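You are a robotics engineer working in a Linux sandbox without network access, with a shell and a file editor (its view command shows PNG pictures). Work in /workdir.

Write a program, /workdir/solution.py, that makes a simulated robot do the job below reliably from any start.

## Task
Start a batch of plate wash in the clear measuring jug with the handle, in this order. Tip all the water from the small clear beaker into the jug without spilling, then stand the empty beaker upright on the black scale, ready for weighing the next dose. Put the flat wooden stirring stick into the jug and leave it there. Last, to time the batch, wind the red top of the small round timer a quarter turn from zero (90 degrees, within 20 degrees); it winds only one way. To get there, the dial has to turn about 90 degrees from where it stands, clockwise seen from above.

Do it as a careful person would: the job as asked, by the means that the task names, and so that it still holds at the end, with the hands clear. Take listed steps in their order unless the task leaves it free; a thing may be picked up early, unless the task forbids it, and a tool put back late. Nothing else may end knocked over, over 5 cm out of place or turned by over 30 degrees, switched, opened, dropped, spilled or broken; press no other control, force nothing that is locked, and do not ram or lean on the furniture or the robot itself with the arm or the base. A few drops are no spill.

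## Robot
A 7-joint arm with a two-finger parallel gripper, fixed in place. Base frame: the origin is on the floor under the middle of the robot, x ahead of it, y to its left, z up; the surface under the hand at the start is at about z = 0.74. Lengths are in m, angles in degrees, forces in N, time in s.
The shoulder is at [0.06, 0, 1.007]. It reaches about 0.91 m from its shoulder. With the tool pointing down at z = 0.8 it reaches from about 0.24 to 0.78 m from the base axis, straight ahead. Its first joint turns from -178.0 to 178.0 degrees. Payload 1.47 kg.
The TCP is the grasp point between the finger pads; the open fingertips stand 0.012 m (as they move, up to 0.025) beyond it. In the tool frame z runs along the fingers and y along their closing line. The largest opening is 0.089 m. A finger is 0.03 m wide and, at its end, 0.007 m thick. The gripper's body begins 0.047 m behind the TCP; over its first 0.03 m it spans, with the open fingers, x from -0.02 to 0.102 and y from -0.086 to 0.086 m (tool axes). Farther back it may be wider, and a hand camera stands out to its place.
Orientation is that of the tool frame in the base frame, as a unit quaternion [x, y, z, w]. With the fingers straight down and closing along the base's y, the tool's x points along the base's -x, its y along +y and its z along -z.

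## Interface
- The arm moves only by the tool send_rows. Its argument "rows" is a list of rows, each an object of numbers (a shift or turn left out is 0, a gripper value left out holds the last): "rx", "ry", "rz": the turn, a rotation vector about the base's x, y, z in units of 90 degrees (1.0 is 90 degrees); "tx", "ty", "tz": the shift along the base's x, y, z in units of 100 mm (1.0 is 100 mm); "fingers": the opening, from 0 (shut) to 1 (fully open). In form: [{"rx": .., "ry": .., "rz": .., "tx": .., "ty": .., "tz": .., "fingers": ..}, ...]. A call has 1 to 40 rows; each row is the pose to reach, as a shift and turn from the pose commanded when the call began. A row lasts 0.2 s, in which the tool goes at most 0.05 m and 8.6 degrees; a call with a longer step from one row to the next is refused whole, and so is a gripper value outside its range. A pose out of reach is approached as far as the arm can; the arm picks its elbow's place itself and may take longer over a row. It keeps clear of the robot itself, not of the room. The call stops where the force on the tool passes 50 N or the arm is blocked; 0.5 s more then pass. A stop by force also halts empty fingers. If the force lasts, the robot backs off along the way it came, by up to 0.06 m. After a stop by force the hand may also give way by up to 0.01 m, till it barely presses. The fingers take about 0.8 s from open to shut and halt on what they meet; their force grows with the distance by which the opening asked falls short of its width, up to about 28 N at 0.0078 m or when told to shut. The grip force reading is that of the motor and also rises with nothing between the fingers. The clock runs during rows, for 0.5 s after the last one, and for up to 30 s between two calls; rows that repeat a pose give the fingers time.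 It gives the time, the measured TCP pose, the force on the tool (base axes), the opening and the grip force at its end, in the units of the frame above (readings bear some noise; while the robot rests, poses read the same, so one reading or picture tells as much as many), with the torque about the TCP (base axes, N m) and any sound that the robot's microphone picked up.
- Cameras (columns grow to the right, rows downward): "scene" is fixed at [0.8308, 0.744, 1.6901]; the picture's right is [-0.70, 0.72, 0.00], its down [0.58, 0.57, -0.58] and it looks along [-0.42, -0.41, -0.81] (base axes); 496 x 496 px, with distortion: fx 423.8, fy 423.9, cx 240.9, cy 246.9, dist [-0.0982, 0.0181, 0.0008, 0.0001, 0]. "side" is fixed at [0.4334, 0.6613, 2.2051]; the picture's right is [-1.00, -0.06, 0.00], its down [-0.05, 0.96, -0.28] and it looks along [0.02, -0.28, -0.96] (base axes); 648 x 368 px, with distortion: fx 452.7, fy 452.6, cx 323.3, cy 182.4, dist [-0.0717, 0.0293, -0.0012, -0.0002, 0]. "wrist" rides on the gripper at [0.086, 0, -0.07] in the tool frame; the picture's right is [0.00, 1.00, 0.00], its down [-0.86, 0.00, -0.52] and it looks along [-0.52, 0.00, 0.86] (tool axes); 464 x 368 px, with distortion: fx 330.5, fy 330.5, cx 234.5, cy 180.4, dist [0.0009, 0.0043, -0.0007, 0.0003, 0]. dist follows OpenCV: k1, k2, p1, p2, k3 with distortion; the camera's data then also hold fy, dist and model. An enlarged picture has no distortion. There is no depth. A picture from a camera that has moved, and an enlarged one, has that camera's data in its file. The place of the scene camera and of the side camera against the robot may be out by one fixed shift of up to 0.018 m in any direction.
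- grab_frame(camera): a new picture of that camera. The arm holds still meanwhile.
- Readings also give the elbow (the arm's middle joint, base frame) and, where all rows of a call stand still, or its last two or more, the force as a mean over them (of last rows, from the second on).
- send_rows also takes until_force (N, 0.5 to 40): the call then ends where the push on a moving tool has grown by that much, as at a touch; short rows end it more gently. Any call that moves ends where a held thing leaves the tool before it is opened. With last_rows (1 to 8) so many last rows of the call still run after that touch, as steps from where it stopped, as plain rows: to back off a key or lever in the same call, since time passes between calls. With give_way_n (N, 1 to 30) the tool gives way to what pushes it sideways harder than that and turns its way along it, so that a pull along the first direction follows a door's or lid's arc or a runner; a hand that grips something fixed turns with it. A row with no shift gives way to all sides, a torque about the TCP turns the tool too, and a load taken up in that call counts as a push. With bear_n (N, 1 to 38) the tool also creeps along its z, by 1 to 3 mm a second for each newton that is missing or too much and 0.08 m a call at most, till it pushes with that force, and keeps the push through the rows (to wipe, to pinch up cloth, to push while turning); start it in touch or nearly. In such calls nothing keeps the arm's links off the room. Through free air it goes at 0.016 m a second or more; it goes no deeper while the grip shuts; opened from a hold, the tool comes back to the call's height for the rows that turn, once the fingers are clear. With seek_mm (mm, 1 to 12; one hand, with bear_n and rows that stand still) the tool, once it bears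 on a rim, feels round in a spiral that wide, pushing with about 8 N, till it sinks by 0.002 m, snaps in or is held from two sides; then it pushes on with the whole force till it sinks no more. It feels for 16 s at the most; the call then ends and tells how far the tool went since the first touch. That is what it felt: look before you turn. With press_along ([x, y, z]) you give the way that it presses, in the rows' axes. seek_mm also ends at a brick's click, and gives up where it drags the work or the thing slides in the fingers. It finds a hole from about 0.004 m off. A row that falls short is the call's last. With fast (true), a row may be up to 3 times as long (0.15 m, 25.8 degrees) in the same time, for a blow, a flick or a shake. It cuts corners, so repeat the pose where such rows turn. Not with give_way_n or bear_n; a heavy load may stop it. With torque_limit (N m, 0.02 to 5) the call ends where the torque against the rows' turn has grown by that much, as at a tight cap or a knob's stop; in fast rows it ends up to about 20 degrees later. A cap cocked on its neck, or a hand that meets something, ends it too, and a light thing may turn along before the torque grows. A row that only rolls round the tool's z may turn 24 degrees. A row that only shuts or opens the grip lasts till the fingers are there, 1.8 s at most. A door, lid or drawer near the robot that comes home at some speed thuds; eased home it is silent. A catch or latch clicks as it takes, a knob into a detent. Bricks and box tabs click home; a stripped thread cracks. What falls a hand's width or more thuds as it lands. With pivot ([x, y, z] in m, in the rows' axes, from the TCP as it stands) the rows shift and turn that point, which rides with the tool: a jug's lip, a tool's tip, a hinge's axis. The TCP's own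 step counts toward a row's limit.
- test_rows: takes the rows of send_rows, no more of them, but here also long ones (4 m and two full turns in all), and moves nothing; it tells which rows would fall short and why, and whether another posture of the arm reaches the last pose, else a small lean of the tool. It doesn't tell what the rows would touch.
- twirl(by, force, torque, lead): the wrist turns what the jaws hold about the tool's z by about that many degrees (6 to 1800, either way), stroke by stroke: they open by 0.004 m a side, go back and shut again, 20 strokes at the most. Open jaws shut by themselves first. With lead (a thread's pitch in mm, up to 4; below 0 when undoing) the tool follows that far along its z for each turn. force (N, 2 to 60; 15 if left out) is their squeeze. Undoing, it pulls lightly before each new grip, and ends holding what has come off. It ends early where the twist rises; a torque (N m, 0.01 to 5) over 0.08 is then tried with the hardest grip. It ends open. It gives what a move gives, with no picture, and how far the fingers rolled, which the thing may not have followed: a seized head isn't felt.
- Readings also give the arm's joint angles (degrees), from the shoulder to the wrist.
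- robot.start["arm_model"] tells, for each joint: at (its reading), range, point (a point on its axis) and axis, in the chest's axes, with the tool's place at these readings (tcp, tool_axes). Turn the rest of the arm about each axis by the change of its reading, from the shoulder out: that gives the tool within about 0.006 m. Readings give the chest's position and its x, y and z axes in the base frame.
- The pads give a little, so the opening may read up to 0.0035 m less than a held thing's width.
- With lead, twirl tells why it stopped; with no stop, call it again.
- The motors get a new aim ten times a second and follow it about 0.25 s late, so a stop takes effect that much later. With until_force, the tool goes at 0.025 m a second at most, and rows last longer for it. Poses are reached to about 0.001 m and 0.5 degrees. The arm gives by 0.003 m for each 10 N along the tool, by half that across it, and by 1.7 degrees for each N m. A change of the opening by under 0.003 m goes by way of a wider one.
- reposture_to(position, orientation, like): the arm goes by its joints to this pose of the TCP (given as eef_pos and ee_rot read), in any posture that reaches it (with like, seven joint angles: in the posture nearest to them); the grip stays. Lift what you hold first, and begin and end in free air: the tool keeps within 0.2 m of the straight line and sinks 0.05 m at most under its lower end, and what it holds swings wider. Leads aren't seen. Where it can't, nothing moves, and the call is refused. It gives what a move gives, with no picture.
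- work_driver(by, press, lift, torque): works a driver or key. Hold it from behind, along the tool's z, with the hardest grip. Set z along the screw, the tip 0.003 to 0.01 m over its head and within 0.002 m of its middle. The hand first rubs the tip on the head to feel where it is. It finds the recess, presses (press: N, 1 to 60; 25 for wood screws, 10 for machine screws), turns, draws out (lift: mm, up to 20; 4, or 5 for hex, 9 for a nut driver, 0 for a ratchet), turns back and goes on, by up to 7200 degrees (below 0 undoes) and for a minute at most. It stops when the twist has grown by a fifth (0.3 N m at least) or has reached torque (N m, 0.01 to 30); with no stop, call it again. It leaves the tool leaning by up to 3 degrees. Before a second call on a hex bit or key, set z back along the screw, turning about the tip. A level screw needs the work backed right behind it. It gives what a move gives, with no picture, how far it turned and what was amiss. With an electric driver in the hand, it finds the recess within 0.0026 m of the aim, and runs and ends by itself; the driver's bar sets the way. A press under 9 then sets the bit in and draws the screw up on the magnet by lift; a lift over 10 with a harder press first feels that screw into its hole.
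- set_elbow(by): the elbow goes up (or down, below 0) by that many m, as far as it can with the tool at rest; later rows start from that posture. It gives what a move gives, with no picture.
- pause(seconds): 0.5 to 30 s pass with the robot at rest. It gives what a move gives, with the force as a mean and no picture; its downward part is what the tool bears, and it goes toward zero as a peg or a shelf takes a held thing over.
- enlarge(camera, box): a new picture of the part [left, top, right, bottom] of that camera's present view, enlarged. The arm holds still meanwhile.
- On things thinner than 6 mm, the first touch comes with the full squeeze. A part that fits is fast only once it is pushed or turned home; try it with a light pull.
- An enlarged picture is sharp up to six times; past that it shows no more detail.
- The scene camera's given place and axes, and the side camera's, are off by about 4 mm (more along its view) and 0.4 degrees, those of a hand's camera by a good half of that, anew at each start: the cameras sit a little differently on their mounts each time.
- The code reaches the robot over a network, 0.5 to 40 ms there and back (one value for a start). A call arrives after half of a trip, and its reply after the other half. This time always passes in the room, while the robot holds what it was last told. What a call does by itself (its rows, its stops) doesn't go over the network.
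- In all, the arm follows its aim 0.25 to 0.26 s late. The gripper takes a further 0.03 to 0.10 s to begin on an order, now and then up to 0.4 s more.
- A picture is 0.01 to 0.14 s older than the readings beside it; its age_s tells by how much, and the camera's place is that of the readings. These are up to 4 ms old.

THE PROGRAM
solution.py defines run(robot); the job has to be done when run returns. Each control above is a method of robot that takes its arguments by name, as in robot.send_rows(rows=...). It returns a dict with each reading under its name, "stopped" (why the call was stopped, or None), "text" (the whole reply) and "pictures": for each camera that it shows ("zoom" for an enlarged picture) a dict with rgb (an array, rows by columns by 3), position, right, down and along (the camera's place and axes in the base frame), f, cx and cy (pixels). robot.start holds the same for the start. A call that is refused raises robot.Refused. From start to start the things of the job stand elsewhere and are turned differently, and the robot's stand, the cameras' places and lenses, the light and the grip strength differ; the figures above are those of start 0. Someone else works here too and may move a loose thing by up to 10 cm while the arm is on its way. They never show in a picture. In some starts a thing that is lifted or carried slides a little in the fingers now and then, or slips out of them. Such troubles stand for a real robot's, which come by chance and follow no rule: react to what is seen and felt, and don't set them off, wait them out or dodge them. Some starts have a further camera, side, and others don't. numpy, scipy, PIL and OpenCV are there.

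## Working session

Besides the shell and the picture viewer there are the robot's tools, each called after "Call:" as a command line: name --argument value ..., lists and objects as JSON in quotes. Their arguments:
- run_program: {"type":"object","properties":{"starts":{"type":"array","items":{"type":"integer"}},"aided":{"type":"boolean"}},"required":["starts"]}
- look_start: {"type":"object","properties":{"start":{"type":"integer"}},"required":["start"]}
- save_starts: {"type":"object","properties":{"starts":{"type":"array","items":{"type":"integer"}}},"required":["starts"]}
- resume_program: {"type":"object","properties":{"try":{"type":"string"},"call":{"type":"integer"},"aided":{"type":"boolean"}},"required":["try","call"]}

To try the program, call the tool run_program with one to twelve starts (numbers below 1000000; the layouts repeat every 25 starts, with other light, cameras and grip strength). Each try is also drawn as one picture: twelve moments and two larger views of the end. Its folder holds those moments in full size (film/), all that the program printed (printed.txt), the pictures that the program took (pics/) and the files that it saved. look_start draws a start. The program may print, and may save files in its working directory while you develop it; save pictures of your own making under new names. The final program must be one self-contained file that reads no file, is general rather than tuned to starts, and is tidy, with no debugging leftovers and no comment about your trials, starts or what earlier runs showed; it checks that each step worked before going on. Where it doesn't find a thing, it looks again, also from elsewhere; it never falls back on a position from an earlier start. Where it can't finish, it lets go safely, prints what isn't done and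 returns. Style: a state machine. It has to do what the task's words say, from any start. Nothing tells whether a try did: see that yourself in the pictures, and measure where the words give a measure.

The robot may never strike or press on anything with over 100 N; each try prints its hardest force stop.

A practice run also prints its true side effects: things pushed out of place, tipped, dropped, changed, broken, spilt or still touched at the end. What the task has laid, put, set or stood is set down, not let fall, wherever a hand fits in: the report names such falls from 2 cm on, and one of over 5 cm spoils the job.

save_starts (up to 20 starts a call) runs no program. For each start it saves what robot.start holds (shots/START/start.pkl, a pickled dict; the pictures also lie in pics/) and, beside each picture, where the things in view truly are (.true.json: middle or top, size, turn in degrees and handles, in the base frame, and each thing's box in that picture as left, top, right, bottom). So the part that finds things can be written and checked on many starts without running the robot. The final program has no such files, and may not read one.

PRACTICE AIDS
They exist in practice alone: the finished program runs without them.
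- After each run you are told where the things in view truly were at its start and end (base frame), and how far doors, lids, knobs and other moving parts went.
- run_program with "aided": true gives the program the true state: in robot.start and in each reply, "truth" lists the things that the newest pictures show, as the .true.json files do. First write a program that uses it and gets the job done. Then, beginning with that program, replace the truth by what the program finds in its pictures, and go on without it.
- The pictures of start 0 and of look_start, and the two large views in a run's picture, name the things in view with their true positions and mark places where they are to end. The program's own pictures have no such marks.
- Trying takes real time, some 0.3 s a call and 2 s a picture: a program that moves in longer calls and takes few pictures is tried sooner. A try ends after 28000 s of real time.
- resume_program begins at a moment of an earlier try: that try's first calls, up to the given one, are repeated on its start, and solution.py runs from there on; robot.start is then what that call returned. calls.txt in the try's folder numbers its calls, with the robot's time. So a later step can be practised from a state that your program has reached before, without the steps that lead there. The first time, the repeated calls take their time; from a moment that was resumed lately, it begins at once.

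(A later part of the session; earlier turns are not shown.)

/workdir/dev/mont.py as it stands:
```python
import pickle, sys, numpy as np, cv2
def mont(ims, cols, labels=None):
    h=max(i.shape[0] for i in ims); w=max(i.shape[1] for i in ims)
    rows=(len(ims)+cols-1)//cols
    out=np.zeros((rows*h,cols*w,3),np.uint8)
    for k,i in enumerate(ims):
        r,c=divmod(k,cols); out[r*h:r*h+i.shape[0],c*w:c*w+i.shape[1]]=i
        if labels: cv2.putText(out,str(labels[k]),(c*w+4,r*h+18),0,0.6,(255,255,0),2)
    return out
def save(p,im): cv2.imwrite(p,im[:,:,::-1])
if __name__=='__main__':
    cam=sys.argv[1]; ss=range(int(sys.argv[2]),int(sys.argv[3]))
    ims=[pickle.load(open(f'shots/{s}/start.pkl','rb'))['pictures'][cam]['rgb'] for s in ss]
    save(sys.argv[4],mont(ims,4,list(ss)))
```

```bash
cd /workdir && cat src/40_sight.py
```

```text
# ---------------------------------------------------------------- matching outlines to pictures

FAINT = {"edge": 0.002, "lighter": 0.02, "redder": 0.05}    # slopes that hardly count, by look
DOUBT = 0.25                                # what a stretch of outline costs where it should show


class Picture:
    """A picture with its camera, as lightness, redness and what is not hidden."""

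    def __init__(self, data, correction):
        self.pose = shift(data["position"])
        self.pose[:3, :3] = np.column_stack([data["right"], data["down"], data["along"]])
        self.pose = self.pose @ shift(correction)
        self.focal = np.array([data["f"], data.get("fy", data["f"])])
        self.middle = np.array([data["cx"], data["cy"]])
        self.lens = np.array(data.get("dist", np.zeros(5)))
        red, green, blue = np.moveaxis(data["rgb"].astype(np.float32), -1, 0)
        self.light = np.log(0.3 * red + 0.5 * green + 0.2 * blue + 25)
        self.redness = (red - np.maximum(green, blue)) / (red + 40)
        self.shown = np.zeros_like(red)
        self.shown[2:-2, 2:-2] = 1

    def project(self, points):
        seen = (points - place(self.pose)) @ self.pose[:3, :3]
        flat = seen[..., :2] / np.maximum(seen[..., 2:], 1e-3)
        square = np.minimum(np.sum(flat ** 2, -1, keepdims=True), 1.5)
        pixels = self.middle + self.focal * flat * (1 + square * (self.lens[0] + square * self.lens[1]))
        return np.clip(pixels, -9999, 9999).astype(np.float32)

    def without_fingers(self, opening):
        corners = np.array([(x, opening / 2 + out, finger_reach(opening) - back)
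                            for x in (-PAD_HALF_WIDTH, PAD_HALF_WIDTH)
                            for out, back in ((-0.001, 0), (0.01, 0), (-0.001, 0.06), (0.035, 0.06))])
        for side in (-1, 1):
            pixels = self.project(apply(self.pose @ inverse(HAND_CAMERA), corners * [1, side, 1]))
            cv2.fillConvexPoly(self.shown, cv2.convexHull(pixels.astype(np.int32)), 0)
        return self

    def sample(self, layer, points, blur=0.0):
        """A layer's values at rows of points, blurred over that length."""
        pixels = blur * self.focal[0] / norm(points.mean((0, 1)) - place(self.pose))
        layer = cv2.GaussianBlur(layer, (0, 0), max(pixels, 0.6))
        return cv2.remap(layer, self.project(points), None, cv2.INTER_LINEAR)

    def edges(self, grid, step, look):
        """Direction and clearness of the edges on a grid of points, and where the grid is shown.

        For edges of either sign the direction's angle is doubled, so that both signs agree.
        """
        shown = cv2.erode(np.float32(self.sample(self.shown, grid, 0.45 * step) > 0.98), np.ones((3, 3)))
        if not shown.any():
            return shown, shown
        values = self.sample(self.redness if look == "redder" else self.light, grid, 0.45 * step)
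        slope = (cv2.Scharr(values, -1, 1, 0) + 1j * cv2.Scharr(values, -1, 0, 1)) * shown / 32
        size = np.abs(slope)
        faint = 2 * np.median(size[shown > 0]) + FAINT[look]
        if look == "edge":
            slope, size = (ndimage.gaussian_filter(part, 1) for part in (slope ** 2 / (size + 1e-9), size))
        return slope * shown / np.hypot(cv2.dilate(size, np.ones((5, 5))), faint), shown


@dataclass
class Outline:
    """A level curve on a thing, as x + iy, and how the picture changes across it from right to left."""
    points: np.ndarray
    height: float
    look: str                               # "lighter", "redder" or any "edge"
    weight: float

    def stencil(self, yaw, step, size):
        """The curve's normals and its length, drawn round the corner of a square array."""
        points = self.points * np.exp(1j * np.radians(yaw)) / step
        middles, normals = (points[1:] + points[:-1]) / 2, np.diff(points) * 1j
        length = np.abs(normals) + 1e-9
        normals = (normals / length) ** (2 if self.look == "edge" else 1)
        cells = np.round(middles + np.array([1, 1j, -1, -1j])[:, None] * (0.25 + 0.25j))
        cells = (cells.imag % size * size + cells.real % size).astype(int).ravel()
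        weights = self.weight * length / length.sum() / 4
        real, imag, share = (np.bincount(cells, np.tile(value * weights, 4), size ** 2).reshape(size, size)
                             for value in (normals.real, normals.imag, 1))
        return np.complex64(real + 1j * imag), np.float32(share)


@dataclass
class Shape:
    """A thing's outlines, the yaws to try roughly and then finely, and the quality that tells it."""
    outlines: list
    yaws: np.ndarray
    fine_yaws: np.ndarray
    quality: float


@dataclass
class Match:
    score: float                            # the edges found along the outlines, less the doubt
    seen: float                             # the share of the outlines that the pictures show
    pose: np.ndarray

    @property
    def quality(self):
        return self.score / max(self.seen, 0.05) + DOUBT

    @property
    def thing(self):
        return Thing(place(self.pose), np.degrees(np.arctan2(self.pose[1, 0], self.pose[0, 0])))


def ring(radius, spout=0.0, spout_width=1.0):
    angle = np.linspace(-180, 180, 361)
    bulge = spout * np.maximum(1 - (180 - np.abs(angle)) / spout_width, 0) ** 1.5
    return (radius + bulge) * np.exp(1j * np.radians(angle))


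def polyline(*corners):
    return np.concatenate([np.linspace(a, b, int(abs(b - a) / 0.001)) for a, b in zip(corners, corners[1:])])


def oblong(left, right, half):
    side = 1j * half
    return polyline(left - side, right - side, right + side, left + side, left - side)


JUG_RIM = [Outline(ring(0.059, 0.016, 48), JUG_HEIGHT, "edge", 0.45),
           Outline(polyline(0.062 - 0.0105j, 0.097 - 0.0105j, 0.097 + 0.0105j, 0.062 + 0.0105j),
                   0.125, "edge", 0.2)]
FILLED_JUG = Shape(JUG_RIM + [Outline(ring(0.05), 0.031, "edge", 0.35)],
                   np.arange(-180, 180, 12.0), np.arange(-12, 13, 3.0), 0.42)
SHAPES = {
    "beaker": Shape([Outline(ring(0.034, 0.004, 22), BEAKER_HEIGHT, "edge", 0.75),
                     Outline(ring(0.033), 0.003, "edge", 0.25)],
                    np.zeros(1), np.arange(-180, 180, 15.0), 0.42),
    "jug": replace(FILLED_JUG, outlines=JUG_RIM + [Outline(ring(0.0495), 0.017, "lighter", 0.35)]),
    "scale": Shape([Outline(oblong(*SCALE_SIDES), SCALE_HEIGHT, "edge", 0.7),
                    Outline(oblong(-0.116, -0.092, 0.03), SCALE_HEIGHT, "lighter", 0.3)],
                   np.arange(-180, 180, 5.0), np.arange(-4, 5, 1.0), 0.48),
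    "stick": Shape([Outline(oblong(-STICK_LENGTH / 2, STICK_LENGTH / 2, STICK_WIDTH / 2), 0.004, "lighter", 0.85)]
                   + [Outline(end * (STICK_LENGTH / 2 + polyline(-0.01j, 0.01j)), 0.004, "lighter", 0.075)
                      for end in (-1, 1)],
                   np.arange(-90, 90, 3.0), np.arange(-3, 3.1, 0.5), 0.66),
    "timer": Shape([Outline(ring(TIMER_RADIUS), 0.052, "redder", 1.0)], np.zeros(1), np.zeros(1), 0.42),
}


def scan(pictures, outlines, frame, distance, yaws, step, count=1):
    """The best matches of outlines over a frame's plane, within a distance of its origin."""
    span = round(distance / step)
    reach = span + int(max(np.abs(outline.points).max() for outline in outlines) / step) + 2
    size = fft.next_fast_len(2 * reach + 1)
    ticks = (np.arange(size) - reach) * step
    grid = apply(frame, np.dstack(np.meshgrid(ticks, ticks, [0.0])))
    spectra = {}
    for height, look in {(outline.height, outline.look) for outline in outlines}:
        maps = [picture.edges(grid + height * frame[:3, 2], step, look) for picture in pictures]
        edges, shown = (sum(parts) for parts in zip(*maps))
        spectra[height, look] = fft.fft2(np.complex64([edges / np.maximum(shown, 1), np.minimum(shown, 1)]))
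    window = slice(reach - span, reach + span + 1)
    scores, seen = np.zeros((2, len(yaws), 2 * span + 1, 2 * span + 1), np.float32)
    for i, yaw in enumerate(yaws):
        product = sum(spectra[outline.height, outline.look] * fft.fft2(outline.stencil(yaw, step, size)).conj()
                      for outline in outlines)
        found, seen[i] = fft.ifft2(product).real[:, window, window]
        scores[i] = found - DOUBT * seen[i]
    offsets = np.dstack(np.meshgrid(ticks[window], ticks[window], [0.0]))
    best = scores.max(0) - 0.01 * norm(offsets) / distance
    rows, columns = np.nonzero(best == cv2.dilate(best, np.ones((round(0.05 / step) | 1,) * 2)))
    matches = []
    for row, column in sorted(zip(rows, columns), key=lambda cell: -best[cell])[:count]:
        i = np.argmax(scores[:, row, column])
        pose = frame @ shift(offsets[row, column]) @ turn(Z, yaws[i])
        matches.append(Match(scores[i, row, column], seen[i, row, column], pose))
    return matches


def search(pictures, shape, frame, distance, count=3):
    """Like scan, first roughly and then to the millimetre; the best match comes first."""
    rough = scan(pictures, shape.outlines, frame, distance, shape.yaws, 0.003, count)
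    matches = [scan(pictures, shape.outlines, match.pose, 0.006, shape.fine_yaws, 0.001)[0] for match in rough]
    return sorted(matches, key=lambda match: -match.score)


# ---------------------------------------------------------------- seeing

FINGER_EDGES = np.array([[(15, 53.3, -7), (15, 52.7, 9)], [(15, 51.7, 11), (15, 47.7, 11)],
                         [(12, 44.5, 9.8), (-11, 44.5, 9.7)], [(-13.2, 44.5, 7), (-13.2, 44.5, -12)]]) / 1000
WORK_AREA = shift([0.45, 0.0, TABLE]), 0.85     # its middle, and how far it goes from there


class Sight:
    """Finds things in the cameras' pictures."""

    def __init__(self, robot, hand, things):
        self.robot, self.hand, self.things = robot, hand, things
        self.fixed = {name: data for name, data in robot.start["pictures"].items() if name != "wrist"}
        self.corrections = {name: np.zeros(3) for name in robot.start["pictures"]}
        self.shapes = dict(SHAPES)

    def grab(self, camera):
        return self.robot.grab_frame(camera=camera)["pictures"][camera]

    def hand_picture(self, data=None):
        return Picture(data or self.grab("wrist"), self.corrections["wrist"]).without_fingers(self.hand.opening)

    def fixed_pictures(self):
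        return [Picture(self.grab(camera), self.corrections[camera]) for camera in self.fixed]

    def close_ups(self, point):
        """Pictures of the space round a point from each camera that has it in view, taken as needed."""
        for camera, data in self.fixed.items():
            picture = Picture(data, self.corrections[camera])
            half = 0.22 * picture.focal[0] / norm(point - place(picture.pose))
            corners = picture.project(point) + [[-half], [half]]
            box = np.clip(corners, 0, picture.light.shape[::-1]).astype(int)
            if np.diff(box, axis=0).min() > half:
                reply = self.robot.enlarge(camera=camera, box=box.ravel().tolist())
                yield Picture(reply["pictures"]["zoom"], self.corrections[camera])
        yield self.hand_picture()

    def align_hand_camera(self, shots):
        """Finds how far the hand camera is off its given place, from the open fingers in its pictures."""
        picture = Picture(dict(shots[0], rgb=np.mean([data["rgb"] for data in shots], 0)), np.zeros(3))
        points = np.linspace(FINGER_EDGES[:, 0], FINGER_EDGES[:, 1], 8, axis=1)
        points = apply(inverse(HAND_CAMERA), np.concatenate([points, points[:, ::-1] * [1, -1, 1]]))
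        outward = np.cross(points, np.gradient(points, axis=1))
        points, outward = points.reshape(-1, 3), (0.0004 * outward / norm(outward)[..., None]).reshape(-1, 3)
        correction = np.zeros(3)
        for step in (0.001, 0.0002):
            tried = correction + np.column_stack(combinations(*[np.arange(-9, 10) * step] * 3))
            outside, inside = (picture.sample(picture.light, apply(picture.pose, points + side - tried[:, None]))
                               for side in (outward, -outward))
            contrast = (outside - inside).mean(-1)
            correction = tried[np.argmax(contrast)]
        if contrast.max() > 0.15:
            self.corrections["wrist"] = correction

    def align_fixed_cameras(self):
        """Finds how far the fixed cameras are off, from the things that the hand camera has measured."""
        for camera, data in self.fixed.items():
            picture = Picture(data, np.zeros(3))
            rates, errors = [0.05 * np.eye(3)], [np.zeros(3)]
            for name, thing in self.things.items():
                match = search([picture], replace(self.shapes[name], yaws=np.zeros(1)), thing.pose, 0.04, 1)[0]
                if match.score > 0.12:
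                    ray = thing.foot - place(picture.pose)
                    rates.append((np.eye(3) - np.outer(ray / ray[2], Z)) @ picture.pose[:3, :3])
                    errors.append(thing.foot - place(match.pose))
            self.corrections[camera] = np.linalg.lstsq(np.vstack(rates), np.concatenate(errors), rcond=None)[0]

    def footing(self, name, point):
        """The point at the height at which that thing would rest there: on the table or on the scale."""
        height = TABLE
        if name != "scale" and "scale" in self.things:
            x, y, _ = apply(inverse(self.things["scale"].pose), point[None])[0]
            left, right, half = SCALE_SIDES
            height += SCALE_HEIGHT * (left < x < right and abs(y) < half)
        return np.append(point[:2], height)

    def has_room(self, name, match):
        """Whether a match is neither part of the robot nor of one of the other round things."""
        others = {other: self.things[other] for other in {"jug", "timer"} & set(self.things) - {name}}
        ball = np.append(place(match.pose), 0.0)
        return gaps(ball, posts_of(others)) > 0.008 and 0.2 < norm((ball[:3] - SHOULDER)[:2]) < 1.0

    def candidates(self, name, pictures, witnesses):
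        """Places where the pictures suggest a thing, first those that other cameras' pictures support."""
        def support(match):
            shape = replace(self.shapes[name], yaws=np.zeros(1))
            return match.score + sum(search([other], shape, match.pose, 0.035, 1)[0].score for other in witnesses)

        matches = [match for match in search(pictures, self.shapes[name], *WORK_AREA, 6)
                   if match.score > 0.05 and self.has_room(name, match)]
        return [place(match.pose) for match in sorted(matches, key=support, reverse=True)[:3]]

    def spot(self, name, point, seen):
        """The thing as the hand camera sees it near a point, if at least that much of it shows."""
        shape = self.shapes[name]
        matches = search([self.hand_picture()], shape, shift(self.footing(name, point)), 0.13)
        match = next((match for match in matches if self.has_room(name, match)), None)
        return match.thing if match and match.quality > shape.quality and match.seen > seen else None

    def has_moved(self, name):
        """Whether a thing is clearly seen away from its known place; the new place is then noted."""
        known, shape = self.things[name], self.shapes[name]
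        shape = replace(shape, yaws=shape.yaws[np.abs(shape.yaws) < 50])
        for picture in self.close_ups(known.foot + 0.05 * Z):
            here = scan([picture], shape.outlines, known.pose, 0.012, np.zeros(1), 0.001)[0]
            best = search([picture], shape, known.pose, 0.13)[0]
            if best.score > max(here.score + 0.07, 0.1) and norm(place(best.pose) - known.foot) > 0.012:
                self.things[name] = best.thing
                return True
            if here.score > 0.1:
                break
        return False

    def beaker_grip(self, grip, spout):
        """The grip as it is now: between the pads the beaker can slide and tilt."""
        picture = Picture(self.grab("wrist"), self.corrections["wrist"])
        pads = self.hand.pose @ inverse(grip) @ shift(-BEAKER_GRIP_DEPTH * Z)
        tilt, rise = combinations(np.arange(-12, 13, 3), np.arange(-0.018, 0.005, 0.002))
        frames = pads @ turn(Y, tilt) @ shift((rise[:, None] + BEAKER_GRIP_DEPTH - BEAKER_HEIGHT) * Z)
        matches = [scan([picture], SHAPES["beaker"].outlines, frame, 0.012, [spout + 180.0], 0.001)[0]
                   for frame in frames]
        match = matches[np.argmax([match.score for match in matches] - np.abs(tilt) / 200 - np.abs(rise) * 2)]
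        if match.quality < 0.38:
            return grip
        return inverse(match.pose @ turn(Z, -spout - 180.0) @ shift(BEAKER_HEIGHT * Z)) @ self.hand.pose

    def leaning_stick(self):
        """The stick, if the hand camera sees it as a light bar from the jug's floor to over its rim."""
        picture, jug = self.hand_picture(), self.things["jug"]
        azimuth, skew, back = combinations(np.arange(0, 360, 4), np.arange(-90, 91, 10), [0.02, 0.04])
        foot = jug.foot - back[:, None] * heading(azimuth + skew) + 0.01 * Z
        rim = jug.foot + (JUG_RADIUS - 0.004) * heading(azimuth) + JUG_HEIGHT * Z
        bar = np.linspace(foot, rim + 0.1 * (rim - foot), 16, axis=1)[:, 2:]
        across = np.cross(bar - place(picture.pose), (rim - foot)[:, None])
        across *= 0.019 / norm(across)[..., None]
        middle, left, right = (picture.sample(picture.light, bar + side * across, 0.002) for side in (0, -1, 1))
        contrast = np.percentile(middle - np.maximum(left, right), 40, axis=-1)
        return Thing(jug.foot, azimuth[np.argmax(contrast)]) if contrast.max() > 0.15 else None

    def timer_band(self, timer):
        """The band of marks on the timer's top that faces the hand camera, a column for each half degree."""
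        picture = self.hand_picture()
        towards = place(picture.pose) - timer.foot
        angle = np.degrees(np.arctan2(towards[1], towards[0])) + np.arange(-45, 45.1, 0.5)
        heights = np.linspace(TIMER_BASE + 0.003, TIMER_BASE + 0.013, 20)[:, None, None]
        return picture.sample(picture.light, timer.foot + TIMER_RADIUS * heading(angle) + heights * Z)
```

```bash
cd /workdir && cat src/50_job.py; echo -------; cat dev/job0.py; echo ------; cat dev/stub_sight.py; cat dev/build0.sh; cat dev/lib.py
```

```text
# ---------------------------------------------------------------- the job

WIND_ANGLE = 92
EMPTY_BEAKER_WEIGHT = 1.0
CLEAR_HEIGHT = TABLE + 0.26
SEARCH_RINGS = [(0.64, (80, 45, 10, -25)), (0.72, (-70, -40, -10, 25, 60, 95)), (0.42, (100, 55, 10, -35))]
ATTEMPTS = 6


@dataclass
class Hold:
    """What the hand holds, how it holds it, and the pose in which it picked it up."""
    name: str
    width: float
    grip: np.ndarray
    source: np.ndarray


def planned(plan, what):
    if plan is None:
        raise Trouble(f"there is no safe way to {what}")
    return plan.poses


class Job:
    """A state machine: each state does a step, checks it and returns the next state."""

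    def __init__(self, robot):
        self.robot = robot
        self.things = {}
        self.hand = Hand(robot)
        self.sight = Sight(robot, self.hand, self.things)
        self.planner = Planner(self.hand.kinematics, self.things)
        self.left = {"pour": "tipping the water into the jug", "stand": "standing the beaker on the scale",
                     "stick": "putting the stick into the jug", "wind": "winding the timer"}
        self.done = set()
        self.overview = []
        self.hold = None
        self.spout = 0.0
        self.wound = 0.0

    def run(self):
        state, visits = self.survey, Counter()
        while state:
            visits[state] += 1
            if visits[state] > ATTEMPTS and state != self.recover:
                state = self.give_up
            try:
                state = state()
            except (Trouble, self.robot.Refused) as trouble:
                print(f"{state.__name__}: {trouble}")
                state = {self.recover: self.give_up, self.give_up: None}.get(state, self.recover)
        missing = [words for step, words in self.left.items() if step not in self.done]
        print("Not done: " + "; ".join(missing) if missing else "The job is done.")

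    def resume(self):
        """The state in which the job goes on from where it stands."""
        if not {"jug", "scale"} <= set(self.things):
            return self.survey
        if "stand" not in self.done:
            return self.take_beaker if not self.hold else self.stand if "pour" in self.done else self.pour
        if "stick" not in self.done:
            return self.put_stick if self.hold else self.take_stick if "stick" in self.things else self.check_stick
        return self.review if "wind" in self.done else self.wind

    # Looking for things.

    def look_at(self, point, distance, avoid=None):
        """Takes the hand camera to look at a point; tells whether the arm could."""
        plan = self.planner.view(point, distance, self.hand.joints, avoid)
        if plan:
            self.hand.travel(plan.joints, self.planner.posts())
        return plan is not None

    def look_round(self, radius, bearings):
        points = SHOULDER + radius * heading(np.array(bearings)) + (TABLE - SHOULDER[2]) * Z
        shots = [self.sight.grab("wrist") for point in points if self.look_at(point, 0.6)]
        if shots and not self.overview:
            self.sight.align_hand_camera(shots)
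        self.overview = [self.sight.hand_picture(data) for data in shots]

    def guesses(self, name):
        """Places at which to look for a thing: where it was, then what ever new views suggest."""
        if name in self.things:
            yield from [self.things[name].foot] * 2
        for ring_of_views in [None] + SEARCH_RINGS:
            if ring_of_views:
                self.look_round(*ring_of_views)
            fixed = self.sight.fixed_pictures()
            if self.overview:
                yield from self.sight.candidates(name, self.overview, fixed)
            for picture in fixed:
                yield from self.sight.candidates(name, [picture], [])[:2]

    def find(self, name):
        """Looks at a thing from above and notes where it is."""
        looked = []
        for point in self.guesses(name):
            for _ in range(3):
                avoid = next((pose for spot, pose in looked[::-1] if norm(spot - point) < 0.03), None)
                if not self.look_at(point + 0.05 * Z, 0.38, avoid):
                    break
                looked.append((point, self.hand.pose))
                thing = self.sight.spot(name, point, 0.6)
                if thing is None:
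                    break
                if norm(self.sight.footing(name, thing.foot) - thing.foot) < 0.001 and norm(thing.foot - point) < 0.05:
                    self.things[name] = thing
                    return thing
                point = thing.foot
        raise Trouble(f"the {name} was not found")

    def close_in(self, name, plan, short=0.0):
        """Brings the open fingers round a thing, looking on the way whether it is still there."""
        hand, before = self.hand, self.things[name]

        def follow_up(tolerance):
            now = self.sight.spot(name, before.foot, 0.12)
            if now is None:
                raise Trouble(f"the {name} is not seen where it was")
            turned = wrap(2 * (now.yaw - before.yaw)) / 2 if name == "stick" else 0.0
            if norm(now.foot - self.things[name].foot) > tolerance or abs(turned) > 6:
                self.things[name] = now
                raise Trouble(f"the {name} has moved")
            return Thing(now.foot, before.yaw + turned if name == "stick" else now.yaw), turned

        hand.travel(plan.joints, self.planner.posts())
        for goal, options in ((plan.poses["near"], {}), (shift(short * Z) @ plan.poses["grasp"], {"until_force": 4})):
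            self.things[name], turned = follow_up(0.012)
            hand.go(shift(self.things[name].foot) @ turn(Z, turned) @ shift(-before.foot) @ goal, **options)
        follow_up(0.012)

    def grip(self, name, width):
        self.hand.fingers(0)
        if not self.hand.holds(width):
            raise Trouble(f"the fingers closed to {self.hand.opening:.3f} m, which is not the {name}")

    def withdraw(self, height=CLEAR_HEIGHT):
        """Backs the open hand away from what it was at, and lifts it."""
        away = backed(self.hand.aim, 0.05, 0.02)
        self.hand.follow(away[None], speed=0.06)
        self.hand.follow(raised(away, max(height, away[2, 3]))[None])

    # The states.

    def survey(self):
        self.hand.fingers(FULL_OPENING)
        self.look_round(*SEARCH_RINGS[0])
        for name in ("timer", "stick"):
            with suppress(Trouble):
                self.find(name)
        for name in ("jug", "scale"):
            self.find(name)
        self.sight.align_fixed_cameras()
        return self.take_beaker

    def take_beaker(self):
        hand = self.hand
        self.find("beaker")
        plan = self.planner.take_beaker(full="pour" not in self.done)
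        planned(plan, "grip the beaker")
        self.close_in("beaker", plan)
        self.grip("beaker", 2 * BEAKER_RADIUS)
        beaker = self.things["beaker"]
        azimuth = np.degrees(np.arctan2(hand.pose[1, 2], hand.pose[0, 2]))
        rim = shift(beaker.foot + BEAKER_HEIGHT * Z) @ turn(Z, azimuth)
        self.hold = Hold("beaker", 2 * BEAKER_RADIUS, inverse(rim) @ hand.pose, hand.aim)
        self.spout = wrap(beaker.yaw + 180 - azimuth)
        hand.go(shift((CARRY_HEIGHT - beaker.foot[2]) * Z) @ hand.aim, speed=0.08)
        self.check_hold()
        return self.resume()

    def check_hold(self):
        if not self.hand.holds(self.hold.width):
            raise Trouble(f"the {self.hold.name} is no longer in the fingers")

    def allow_for_sliding(self, path):
        """Measures the beaker in the fingers, and shifts the hand's path so that the beaker keeps to its own."""
        self.check_hold()
        before, self.hold.grip = self.hold.grip, self.sight.beaker_grip(self.hold.grip, self.spout)
        return path @ inverse(before) @ self.hold.grip

    def pour(self):
        hand = self.hand
        self.allow_for_sliding(hand.aim)
        path = planned(self.planner.pour(hand.joints, hand.aim, self.hold.grip, self.spout), "pour")["pour"]
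        hand.go(sweep(hand.aim, path[0], 16))
        if self.sight.has_moved("jug"):
            return self.pour
        path = self.allow_for_sliding(path)
        try:
            hand.go(path[TILTS <= DRY_TILT], speed=0.06, spin=20)
            if self.sight.has_moved("jug"):
                return self.pour
            path = self.allow_for_sliding(path)
            hand.go(path[TILTS >= DRY_TILT], spin=9)
            weights = [hand.weight(), hand.weight()]
            while weights[-2] - weights[-1] > 0.2:
                weights.append(hand.weight())
            self.check_hold()
            if min(weights) > EMPTY_BEAKER_WEIGHT + 0.4:
                raise Trouble(f"the beaker still weighs {min(weights):.1f} N")
        finally:
            if hand.holds(self.hold.width):
                hand.retrace(path)
        self.done.add("pour")
        self.sight.shapes["jug"] = FILLED_JUG
        return self.stand

    def stand(self):
        hand = self.hand
        self.allow_for_sliding(hand.aim)
        poses = planned(self.planner.stand(hand.joints, hand.aim, self.hold.grip), "reach the scale")
        hand.go(sweep(hand.aim, poses["above"], 16))
        if self.sight.has_moved("scale"):
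            return self.stand
        low, down = self.allow_for_sliding(np.array([poses["low"], poses["down"]]))
        hand.go(low, speed=0.1)
        if self.sight.has_moved("scale"):
            raise Trouble("the scale has moved")
        down = self.allow_for_sliding(down)
        hand.go(shift(0.025 * Z) @ down, speed=0.06)
        if not hand.lower(0.06, 2) or hand.pose[2, 3] > down[2, 3] + 0.016:
            raise Trouble("the beaker did not touch down where the scale should be")
        self.check_hold()
        foot = place(hand.pose @ inverse(self.hold.grip)) - BEAKER_HEIGHT * Z
        hand.fingers(FULL_OPENING)
        self.hold, self.things["beaker"] = None, Thing(self.sight.footing("beaker", foot))
        self.withdraw()
        return self.check_beaker

    def check_beaker(self):
        scale, beaker = self.find("scale"), self.find("beaker")
        if norm((beaker.foot - scale.foot)[:2]) > 0.035:
            self.done.discard("stand")
            raise Trouble("the beaker is not in the middle of the scale's pan")
        self.done.add("stand")
        return self.resume()

    def take_stick(self):
        hand = self.hand
        self.find("jug")
        self.find("stick")
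        plan = self.planner.take_stick()
        poses = planned(plan, "grip the stick")
        hand.fingers(STICK_OPENING)
        self.close_in("stick", plan, short=0.008)
        hand.lower(0.016, 3)
        hand.go(hand.aim @ shift((finger_reach(STICK_OPENING) - finger_reach(STICK_WIDTH)) * Z))
        self.grip("stick", STICK_WIDTH)
        stick = self.things["stick"]
        if poses["rock"]:
            hand.follow(rocked(hand.aim, stick.yaw + poses["end"], np.linspace(0, poses["rock"], 5)), spin=25)
        self.hold = Hold("stick", STICK_WIDTH, inverse(stick.pose @ turn(Z, poses["end"])) @ hand.pose, hand.aim)
        hand.go(shift(STICK_LIFT * Z) @ hand.aim, speed=0.1)
        self.check_hold()
        return self.put_stick

    def put_stick(self):
        hand = self.hand
        del self.things["stick"]
        return None

    def check_stick(self):
        return None
-------

class Job:
    def __init__(self, robot):
        self.things = {}
        self.robot=robot
        self.hand = Hand(robot)
        self.sight = Sight(robot, self.hand, self.things)
        self.planner = Planner(self.hand.kinematics, self.things)
        self.load=None

    def inspect(self, name):
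        plan = self.planner.view(self.things[name].foot + (0.08 if name in('jug','beaker') else .02) * Z, 0.3, self.hand.joints)
        self.hand.travel(plan.joints, self.planner.posts(*(['stick'] if self.load is not None else [])), self.load)
        self.sight.measure(name,'view')

    def survey(self):
        self.sight.survey()
        for name in ('timer','scale','jug','stick','beaker'): self.inspect(name)
        return 'take_beaker'

    def close_in(self, name, plan, last=0):
        before=self.things[name]
        self.hand.travel(plan.joints, self.planner.posts())
        for stop in ('near','grasp'):
            self.sight.measure(name,'before '+stop)
            now=self.things[name]
            if norm(now.foot-before.foot)>.015:
                event('replan',name); self.hand.go(plan.poses['hover']); return False
            fix=shift(now.foot-before.foot)
            if stop=='near': self.hand.go(fix@plan.poses[stop])
            else: self.hand.go(shift(last*Z)@fix@plan.poses[stop],until_force=4)
        self.sight.snap('at grasp '+name)
        return True

    def take_beaker(self):
        plan=self.planner.take_beaker(); hand=self.hand
        if not self.close_in('beaker',plan): return 'take_beaker'
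        hand.fingers(0); b=self.things['beaker']
        z=hand.pose[:3,2]; az=np.degrees(np.arctan2(z[1],z[0]))
        self.grip=inverse(shift(b.foot+BEAKER_HEIGHT*Z)@turn(Z,az))@hand.pose; self.spout=wrap(b.yaw+180-az)
        self.grip=self.sight.beaker_grip(self.grip)
        hand.go(shift((CARRY_HEIGHT-TABLE)*Z)@hand.aim,speed=.08)
        self.full=hand.weight()
        return 'pour'

    def lost_beaker(self):
        hand=self.hand; hand.fingers(FULL_OPENING); self.sight.snap('lost beaker'); event('beaker now',self.robot.truth['lab beaker'])
        hand.go(raised(hand.aim,max(TABLE+.26,hand.aim[2,3]))); self.inspect('beaker')
        return 'take_beaker'

    def pour(self):
        hand=self.hand
        self.grip=self.sight.beaker_grip(self.grip)
        plan=self.planner.pour(hand.joints,hand.aim,self.grip,self.spout); pour=plan.poses['pour']; print('pour cost',plan.cost)
        before=self.things['jug']; way=sweep(hand.aim,pour[0],16)
        hand.go(way[:8],speed=.15); self.sight.measure('jug','holding')
        if norm(self.things['jug'].foot-before.foot)>.01: return 'pour'
        hand.go(way[8:],speed=.15); self.sight.beaker_grip(self.grip); self.sight.has_moved('jug')
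        hand.go(pour[:6],speed=.06,spin=20)
        if self.sight.has_moved('jug'):
            hand.go(pour[4::-1]); self.sight.measure('jug','x'); return 'pour'
        self.sight.snap('tilted')
        hand.go(pour[5:],spin=9); w=hand.weight(); print('weights',self.full,w)
        hand.go(pour[::-1]); self.grip=self.sight.beaker_grip(self.grip)
        return 'stand'

    def stand(self):
        hand=self.hand
        plan=self.planner.stand(hand.joints,hand.aim,self.grip); before=self.things['scale']; p=plan.poses
        hand.go(sweep(hand.aim,p['above'],16)); self.sight.measure('scale','holding')
        if norm(self.things['scale'].foot-before.foot)>.01: return 'stand'
        self.sight.beaker_grip(self.grip)
        hand.go(p['low'],shift(.03*Z)@p['down'],speed=.1); self.sight.has_moved('scale'); self.sight.snap('over scale'); print('touch',hand.lower(.06,2), place(hand.pose)-place(p['down']))
        hand.fingers(FULL_OPENING); away=backed(hand.aim,.05,.03); hand.go(away,speed=.06); self.sight.measure('beaker','away'); hand.go(raised(away,TABLE+.26))
        self.inspect('beaker'); self.inspect('jug'); self.sight.has_moved('jug')
        return 'take_stick'

    def take_stick(self):
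        hand=self.hand; self.inspect('stick')
        plan=self.planner.take_stick(); hand.fingers(STICK_OPENING)
        if not self.close_in('stick',plan,.008): return 'take_stick'
        print('touch',hand.lower(.02,3), place(hand.pose)-place(plan.poses['grasp']))
        hand.go(hand.aim@shift((finger_reach(STICK_OPENING)-finger_reach(STICK_WIDTH))*Z)); hand.fingers(0)
        frame=self.things['stick'].pose@turn(Z,plan.poses['end'])
        if plan.poses['rock']:
            hand.follow(rocked(hand.aim,self.things['stick'].yaw+plan.poses['end'],np.linspace(0,plan.poses['rock'],5)),spin=25)
        self.grip=inverse(frame)@hand.pose
        self.sight.stick_grip(self.grip)
        hand.go(shift(STICK_LIFT*Z)@hand.aim,speed=.1); self.sight.stick_grip(self.grip)
        self.load=moved_balls(inverse(self.grip),stick_balls())
        return 'put_stick'

    def lost_stick(self):
        hand=self.hand; self.load=None; hand.weight(2.); self.sight.snap('lost stick'); self.robot.grab_frame(camera='scene'); t=self.robot.truth['stirring stick']; event('stick now',t)
        hand.fingers(FULL_OPENING); hand.go(raised(hand.aim,max(TABLE+.3,hand.aim[2,3])))
        self.things['stick']=self.sight.T()['stick']
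        if t['tilt']%180<5 and t['centre'][2]>.7: return 'take_stick'
        del self.things['stick']; return 'wind'

    def put_stick(self):
        hand=self.hand
        self.things['jug']=self.sight.T()['jug']
        plan=self.planner.lean(hand.joints,hand.aim,self.grip); p=plan.poses; print('lean',p['azimuth'],p['roll'])
        hand.go(p['carry'][:9],speed=.12); self.sight.stick_grip(self.grip)
        hand.go(p['carry'][9:],speed=.12); self.sight.stick_grip(self.grip)
        if self.sight.has_moved('jug'): return 'put_stick'
        hand.go(p['inside'],speed=.06); self.sight.stick_grip(self.grip); self.sight.has_moved('jug')
        hand.follow((shift(.012*Z)@p['down'])[None],until_force=2); self.sight.stick_grip(self.grip)
        print('touch',hand.lower(.03,1.5), place(hand.pose)-place(p['down']))
        hand.fingers(STICK_OPENING if abs(np.sin(np.radians(p['roll'])))<.6 else .075); away=backed(hand.aim,.05,.01); hand.go(away,speed=.05); hand.go(raised(away,TABLE+.32)); self.load=None
        del self.things['stick']; self.things['leaning stick']=Thing(self.things['jug'].foot,p['azimuth'])
        hand.fingers(FULL_OPENING); self.inspect('jug'); self.sight.has_moved('jug')
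        return 'wind'

    def wind(self):
        hand=self.hand; self.inspect('timer')
        plan=self.planner.wind(93)
        if not self.close_in('timer',plan): return 'wind'
        hand.fingers(0); self.sight.snap('timer gripped'); axis=self.things['timer'].foot; t0=self.robot.truth['dial']['now']
        s=plan.poses['stroke']; press=dict(bear_n=12,press_along=[0,0,-1])
        hand.note(self.robot.send_rows(rows=[{}]*4,**press))
        hand.follow(shift(axis)@turn(Z,-np.linspace(0,s,16))@shift(-axis)@hand.aim,spin=35,**press); event('dial',s,self.robot.truth['dial']['now'])
        self.sight.snap('timer turned'); hand.fingers(FULL_OPENING); self.sight.snap('timer let go')
        away=backed(hand.aim,.035,.02); hand.go(away); self.sight.snap('timer away'); hand.go(raised(away,TABLE+.28))
        return None

def run(robot):
    robot=Spy(robot); job=Job(robot); state='survey'
    try:
        for k in range(20):
            print('STATE',state)
            try: state=getattr(job,state)()
            except Trouble as e:
                if 'stick' in state and 'left the tool' in str(e): event('lost stick in',state,robot.n); state='lost_stick'
                elif state=='take_beaker' and 'left the tool' in str(e): event('lost beaker',robot.n); state='lost_beaker'
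                else: raise
            if not state: break
    except Trouble as e: event('TROUBLE',state,robot.n,e); robot.tag='trouble'; robot.grab_frame(camera='wrist'); robot.grab_frame(camera='scene'); r=robot.pause(seconds=1); print(robot.truth['lab beaker'],robot.truth['stirring stick'])
    finally: robot.dump()
------

import pickle, builtins
LOG=open('log.txt','w')
def print(*a,**k):
    builtins.print(*a,file=LOG,flush=True)
def event(*a): print('EVENT',*a); builtins.print(*a)
def true_things(truth):
    out={}
    for t in truth:
        n=t['name']
        if n=='lab beaker': p=np.array(t['centre'])+.002*heading(t['yaw']); p[2]=t['foot_top_z'][0]; out['beaker']=Thing(p,t['yaw'])
        if n=='measuring jug': p=np.array(t['centre'])-.0135*heading(t['yaw']); p[2]=.74; out['jug']=Thing(p,t['yaw'])
        if n=='bench scale pan': p=np.array(t['top']); p[2]=.74; out['scale']=Thing(p,t['yaw']+90)
        if n=='stirring stick': p=np.array(t['centre']); p[2]=t['foot_top_z'][0]; out['stick']=Thing(p,t['yaw'])
        if n=='dial': p=np.array(t['centre']); p[2]=.74; out['timer']=Thing(p,0.)
        if n=='plate cleaner bottle': p=np.array(t['centre']); p[2]=.74; out['bottle']=Thing(p,0.)
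    return out
class Spy:
    """logs calls; remembers truth"""
    def __init__(s,robot):
        s.r=robot; s.start=robot.start; s.Refused=robot.Refused; s.truth={t['name']:t for t in robot.start.get('truth',[])}; s.last=robot.start; s.n=0; s.shots=[]; s.tag='start'
        s.keep(robot.start)
    def keep(s,r):
        for cam,p in r.get('pictures',{}).items():
            p=dict(p); p['rgb']=cv2.imencode('.png',p['rgb'])[1]
            s.shots.append(dict(tag=s.tag,cam=cam,n=s.n,pic=p,truth=dict(s.truth),reading={k:v for k,v in s.last.items() if k not in('pictures','truth','text')}))
    def __getattr__(s,name):
        def f(**k):
            try: r=getattr(s.r,name)(**k)
            except s.Refused as e: print('   REFUSED',name,e); raise
            s.n+=1
            if 'eef_pos' in r:
                s.last=r
                extra={a:b for a,b in r.items() if a not in('pictures','truth','text','time_s','eef_pos','ee_rot','stopped','contact_force','mean force','wrist_torque','grip_width','gripper_force','joint angles','elbow','chest position','chest axes') and 'joints allow' not in a}
                print('  ',s.n,name[:5],r['time_s'],r['eef_pos'],r.get('mean force',r['contact_force']),r['wrist_torque'],r['grip_width'],np.round(r['joint angles']).astype(int).tolist(),
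                      'likeerr %.0f'%np.abs(np.array(k['like'])-r['joint angles']).max() if 'like' in k else '',r['stopped'] or '',extra or '')
            for t in r.get('truth',[]):
                o=s.truth.get(t['name']); key='centre' if 'centre' in t else 'top'
                if o and key in t and norm(np.array(t[key])-o[key])>.004 and norm(np.array(t[key])-s.last['eef_pos'])>(.13 if 'stick' in t['name'] else .06): event('MOVED',s.n,t['name'],o[key],t[key],o.get('yaw'),t.get('yaw'),t.get('tilt'))
                s.truth[t['name']]=t
            if 'eef_pos' in r and r['gripper_force']>8:
                nm='lab beaker' if r['grip_width']>.066 else 'stirring stick' if .015<r['grip_width']<.03 else None
                t=next((t for t in r.get('truth',[]) if t['name']==nm),None)
                if t: print('        in hand',(Rotation.from_quat(r['ee_rot']).inv().apply(np.array(t['centre'])-r['eef_pos'])*1000).round(0),t['tilt'])
            if name=='enlarge': r['pictures']['zoom']['of']=k['camera']
            s.keep(r)
            return r
        return f
    def dump(s): pickle.dump(s.shots,open('shots.pkl','wb'))
class Sight:
    def __init__(s,robot,hand,things): s.robot,s.hand,s.things=robot,hand,things; s.fixed=[c for c in robot.start['pictures'] if c!='wrist']
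    def T(s): return true_things(s.robot.truth.values())
    def zoom(s,cam,P,half,c):
        d=np.array(P)-c['position']; z=d@c['along']
        u=c['cx']+c['f']*(d@c['right'])/z; v=c['cy']+c['f']*(d@c['down'])/z; h=half*c['f']/z
        H,W=c['rgb'].shape[:2]; box=[int(max(0,u-h)),int(max(0,v-h)),int(min(W,u+h)),int(min(H,v+h))]
        if box[2]>box[0]+20 and box[3]>box[1]+20: s.robot.enlarge(camera=cam,box=box)
    def survey(s): s.things.update(s.T())
    def measure(s,name,tag=''):
        s.robot.tag='measure %s %s'%(name,tag); s.robot.grab_frame(camera='wrist'); s.things[name]=s.T()[name]; return True
    def has_moved(s,name):
        s.robot.tag='moved '+name
        for cam in s.fixed[:1]: s.zoom(cam,s.things[name].foot+.06*Z,.2,s.robot.start['pictures'][cam])
        return norm(s.T()[name].foot-s.things[name].foot)>.015
    def beaker_grip(s,grip):
        s.robot.tag='held beaker'; s.robot.grab_frame(camera='wrist'); t=s.robot.truth['lab beaker']
        rim=s.hand.pose@inverse(grip); p=s.T()['beaker'].foot+BEAKER_HEIGHT*Z
        print('   held beaker off',(p-place(rim)).round(4),'tilt',t['tilt'])
        rim[:3,3]=p
        return inverse(rim)@s.hand.pose
    def stick_grip(s,grip):
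        s.robot.tag='held stick'; s.robot.grab_frame(camera='wrist'); t=s.robot.truth['stirring stick']
        st=s.hand.pose@inverse(grip); print('   held stick off',(inverse(st)@np.r_[t['centre'],1]).round(4),'tilt',t['tilt'],np.degrees(np.arcsin(abs(st[2,0]))).round())
        return grip
    def snap(s,tag): s.robot.tag=tag; s.robot.grab_frame(camera='wrist')
cd /workdir; cat src/00_head.py src/10_arm.py src/20_plan.py src/30_hand.py dev/stub_sight.py dev/job0.py > solution.py; python3 -m py_compile solution.py; rm -rf __pycache__
import glob, json, pickle, time, sys, os
import numpy as np
def load_src(upto='99'):
    g={'__name__':'__main__'}
    for f in sorted(glob.glob('/workdir/src/[0-9]*.py')):
        if os.path.basename(f)[:2]<=upto: exec(compile(open(f).read(),f,'exec'),g)
    return g
def start(s): return pickle.load(open(f'/workdir/shots/{s}/start.pkl','rb'))
def truth_of(s):
    th={}
    for f in glob.glob(f'/workdir/shots/{s}/pics/*.true.json'):
        for t in json.load(open(f))['things']: th[t['name']]=t
    return list(th.values())
def true_things(g,truth):
    out={}; H=g['heading']; Th=g['Thing']
    for t in truth:
        n=t['name']
        if n=='lab beaker': p=np.array(t['centre'])+.002*H(t['yaw']); p[2]=t['foot_top_z'][0]; out['beaker']=Th(p,t['yaw'])
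        if n=='measuring jug': p=np.array(t['centre'])-.0135*H(t['yaw']); p[2]=.74; out['jug']=Th(p,t['yaw'])
        if n=='bench scale pan': p=np.array(t['top']); p[2]=.74; out['scale']=Th(p,t['yaw']+90)
        if n=='stirring stick': p=np.array(t['centre']); p[2]=t['foot_top_z'][0]; out['stick']=Th(p,t['yaw'])
        if n=='dial': p=np.array(t['centre']); p[2]=.74; out['timer']=Th(p,0.)
        if n=='plate cleaner bottle': p=np.array(t['centre']); p[2]=.74; out['bottle']=Th(p,0.)
    return out
```

View /workdir/start0/pics/000_scene.png

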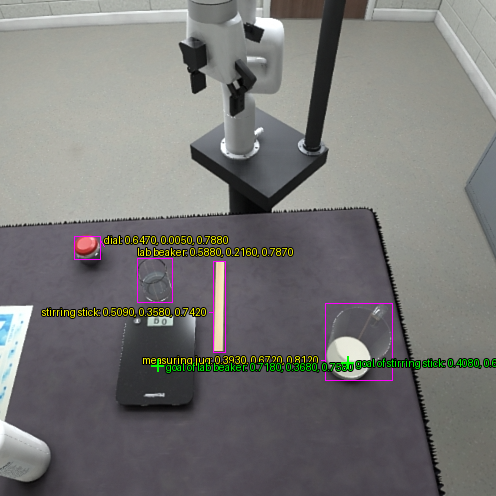

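```bash
cd /workdir && cat dev/data.py dev/shots.py dev/t_close.py dev/plan_test2.py; ls runs; cat shots/0/pics/*scene*.true.json | head -c 3000
```

```text
import sys,glob,re,os; sys.path.insert(0,'/workdir/dev')
from lib import *; from mont import *; from shots import load
def runs(pat='0(08|14|15)_'): return [os.path.basename(os.path.dirname(f)) for f in sorted(glob.glob('/workdir/runs/*/shots.pkl')) if re.match(pat,os.path.basename(os.path.dirname(f)))]
def shots(tagpat,pat='0(08|14|15)_'):
    for r in runs(pat):
        S=pickle.load(open(f'/workdir/runs/{r}/shots.pkl','rb'))
        for s in S:
            if re.search(tagpat,s['cam']+' '+s['tag']):
                s['pic']['rgb']=cv2.imdecode(s['pic']['rgb'],1); s['run']=r; yield s
def tcp(g,rd):
    p=g['shift'](rd['eef_pos']); p[:3,:3]=g['Rotation'].from_quat(rd['ee_rot']).as_matrix(); return p
def corrections(g):
    f='/workdir/dev/corr.pkl'; C=pickle.load(open(f,'rb')) if os.path.exists(f) else {}
    for r in runs('0(08|14|15|1[6-9]|[2-9])'):
        if r not in C:
            O=[s['pic'] for s in load(r) if s['cam']=='wrist' and s['reading']['grip_width']>.0882][:5]
            C[r]=g['camera_correction'](O); pickle.dump(C,open(f,'wb'))
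    return C
def pic(g,s,C,fingers=True):
    if s['cam']!='wrist': return g['Picture'](s['pic'])
    P=g['Picture'](s['pic'],C[s['run']])
    return P.hide_fingers(s['reading']['grip_width']) if fingers else P
import pickle, sys, cv2, numpy as np
sys.path.insert(0,'/workdir/dev')
from mont import *
def load(run):
    S=pickle.load(open(f'/workdir/runs/{run}/shots.pkl','rb'))
    for s in S: s['pic']['rgb']=cv2.imdecode(s['pic']['rgb'],1)
    return S
if __name__=='__main__':
    out,cols,sc,pat=sys.argv[1],int(sys.argv[2]),float(sys.argv[3]),sys.argv[4]
    import re
    ims=[];lab=[]
    for run in sys.argv[5:]:
        for s in load(run):
            if re.search(pat,s['cam']+' '+s['tag']): ims.append(cv2.resize(s['pic']['rgb'],None,fx=sc,fy=sc,interpolation=cv2.INTER_AREA)); lab.append('%s %d %s'%(run.split('start')[1],s['n'],s['tag'].replace('measure ','')))
    save(out,mont(ims,cols,lab)); print(len(ims))
from data import *
g=load_src(); 
for a in sys.argv[3:]: exec(a,g)
norm=g['norm']; rows={}; C=corrections(g)
rng=np.random.default_rng(0)
for s in shots(sys.argv[1],sys.argv[2]):
    name=g.get('NAME') or [n for n in g['SHAPES'] if n in s['tag']][0]
    TT=true_things(g,s['truth'].values()); T=TT[name]; key=s['cam']+' '+s['tag'].replace('measure ','')
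    if name=='beaker' and abs(T.foot[2]-.74)>.004 and abs(T.foot[2]-.758)>.004: continue
    if name=='jug':
        if norm((TT['stick'].foot-T.foot)[:2])<.1: continue
        if s['n']>32: key+=' wet'
    if name=='scale' and norm((TT['beaker'].foot-T.foot)[:2])<.1: key+=' B'
    P=pic(g,s,C)
    t0=time.time(); F=g['search']([P],g.get('SHAPE') or name,T.foot+np.r_[rng.normal(0,.005,2),0],.12,3); dt=time.time()-t0
    lim=.012 if s['cam']=='wrist' else .04
    d=[norm(m.pose[:3,3]-T.foot) for m in F]; good=[F[i] for i in range(len(F)) if d[i]<lim]; bad=[F[i] for i in range(len(F)) if d[i]>=lim]
    if good:
        m=good[0]; p=m.pose; dy=g['wrap'](np.degrees(np.arctan2(p[1,0],p[0,0]))-T.yaw); sc=m.score; q=m.quality
        if name=='stick': dy=(dy+90)%180-90
        e=(p[:3,3]-T.foot)
    else: sc,dy,e,q=-1,0,np.zeros(3),-1
    rows.setdefault(key+(' up' if T.foot[2]>.75 else ''),[]).append((sc,max([m.score for m in bad],default=-1),norm(e)*1000,0 if name=='timer' else dy,dt,q,max([m.quality for m in bad if m.score>.04],default=-1),s['run'][1:].replace('_start','/')+':%d'%s['n']))
for k,R in rows.items():
    A=np.array([r[:7] for r in R]); print('%-26s n%3d true %.2f/%.2f q %.2f/%.2f| false %.2f/%.2f q %.2f| margin %.2f| err %.1f/%.1f| yaw %.0f/%.0f| %.1fs'%(k,len(R),A[:,0].min(),np.median(A[:,0]),A[:,5].min(),np.median(A[:,5]),A[:,1].max(),np.median(A[:,1]),A[:,6].max(),(A[:,0]-A[:,1]).min(),np.median(A[:,2]),A[:,2].max(),np.median(abs(A[:,3])),abs(A[:,3]).max(),A[:,4].mean()),*[R[i][7] for i in np.argsort(A[:,0]-A[:,1])[:3]])
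import sys; sys.path.insert(0,'dev')
from lib import *
g=load_src('20'); globals().update({k:v for k,v in g.items() if k!='__name__'})
np.set_printoptions(precision=0,suppress=True)
def azp(T): z=T[:3,2]; return '%4.0f/%3.0f'%(wrap(np.degrees(np.arctan2(z[1],z[0]))-bearing(place(T))),-np.degrees(np.arcsin(np.clip(z[2],-1,1))))
for s in map(int,sys.argv[1:]):
    st=start(s); K=Kinematics(st); th=true_things(g,truth_of(s)); P=Planner(K,th); o='%2d '%s
    th['beaker']=Thing(th['scale'].foot+SCALE_HEIGHT*Z); t2=time.time()
    p=P.take_stick(); t3=time.time()
    if p is None: o+=' NO STICK'
    else:
        G0=p.poses['grasp']; G=rocked(G0,th['stick'].yaw+p.poses['end'],p.poses['rock']); o+='rock %2d'%p.poses['rock']; grip=inverse(th['stick'].pose)@G; L=shift(STICK_LIFT*Z)@G
        q=K.track(p.joints,chain(line(p.poses['hover'],G0,10),line(G0,G,4),line(G,L,10)))[0][-1]
        if grip[0,3]<0: grip=turn(Z,180.)@grip
        l=P.lean(q,L,grip); o+=' | K %.1f %s flip %d L %.1f u %4.0f roll %3.0f %s turn %.0f dist %.2f'%(p.cost,azp(G),grip[0,0]<0,l.cost,wrap(l.poses['azimuth']-bearing(th['jug'].foot)),l.poses['roll'],azp(l.poses['down']),norm(turn_between(L,l.poses['down'])),norm(th['jug'].foot-th['stick'].foot))
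    print(o,'t %.1f'%(t3-t2),flush=True)
003_start4
004_start4
005_start4
006_start4
007_start17
007_start19
008_start0
008_start1
008_start2
008_start3
008_start5
008_start6
009_start2
010_start2
011_start17
012_start1
013_start1
014_start10
014_start11
014_start12
014_start17
014_start19
014_start2
014_start3
014_start5
014_start6
014_start7
014_start8
014_start9
015_start25
015_start29
015_start33
015_start35
015_start38
015_start39
015_start40
015_start41
015_start43
015_start44
015_start45
015_start49
{"time_s": 0.0, "things": [{"name": "lab beaker", "centre": [0.588, 0.216, 0.787], "size": [0.075, 0.071, 0.095], "yaw": 56.0, "tilt": 0, "foot_top_z": [0.74, 0.835], "box": [137, 258, 172, 302]}, {"name": "measuring jug", "centre": [0.393, 0.672, 0.812], "size": [0.173, 0.12, 0.145], "yaw": -179.0, "tilt": 0, "foot_top_z": [0.74, 0.885], "handles": [[0.313, 0.671, 0.82]], "box": [325, 303, 392, 380]}, {"name": "bench scale pan", "top": [0.718, 0.368, 0.758], "size": [0.146, 0.14], "yaw": -45.0}, {"name": "stirring stick", "centre": [0.509, 0.358, 0.742], "size": [0.25, 0.022, 0.005], "yaw": -136.0, "tilt": 0, "foot_top_z": [0.74, 0.745], "box": [213, 261, 225, 352]}, {"name": "dial", "centre": [0.647, 0.005, 0.788], "moves": "turns", "axis": [0.0, 0.0, -1.0], "pivot": [0.647, 0.005, 0.779], "now": 0.0, "shut_open": [0.0, 355.0], "box": [74, 236, 100, 259]}]}
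```

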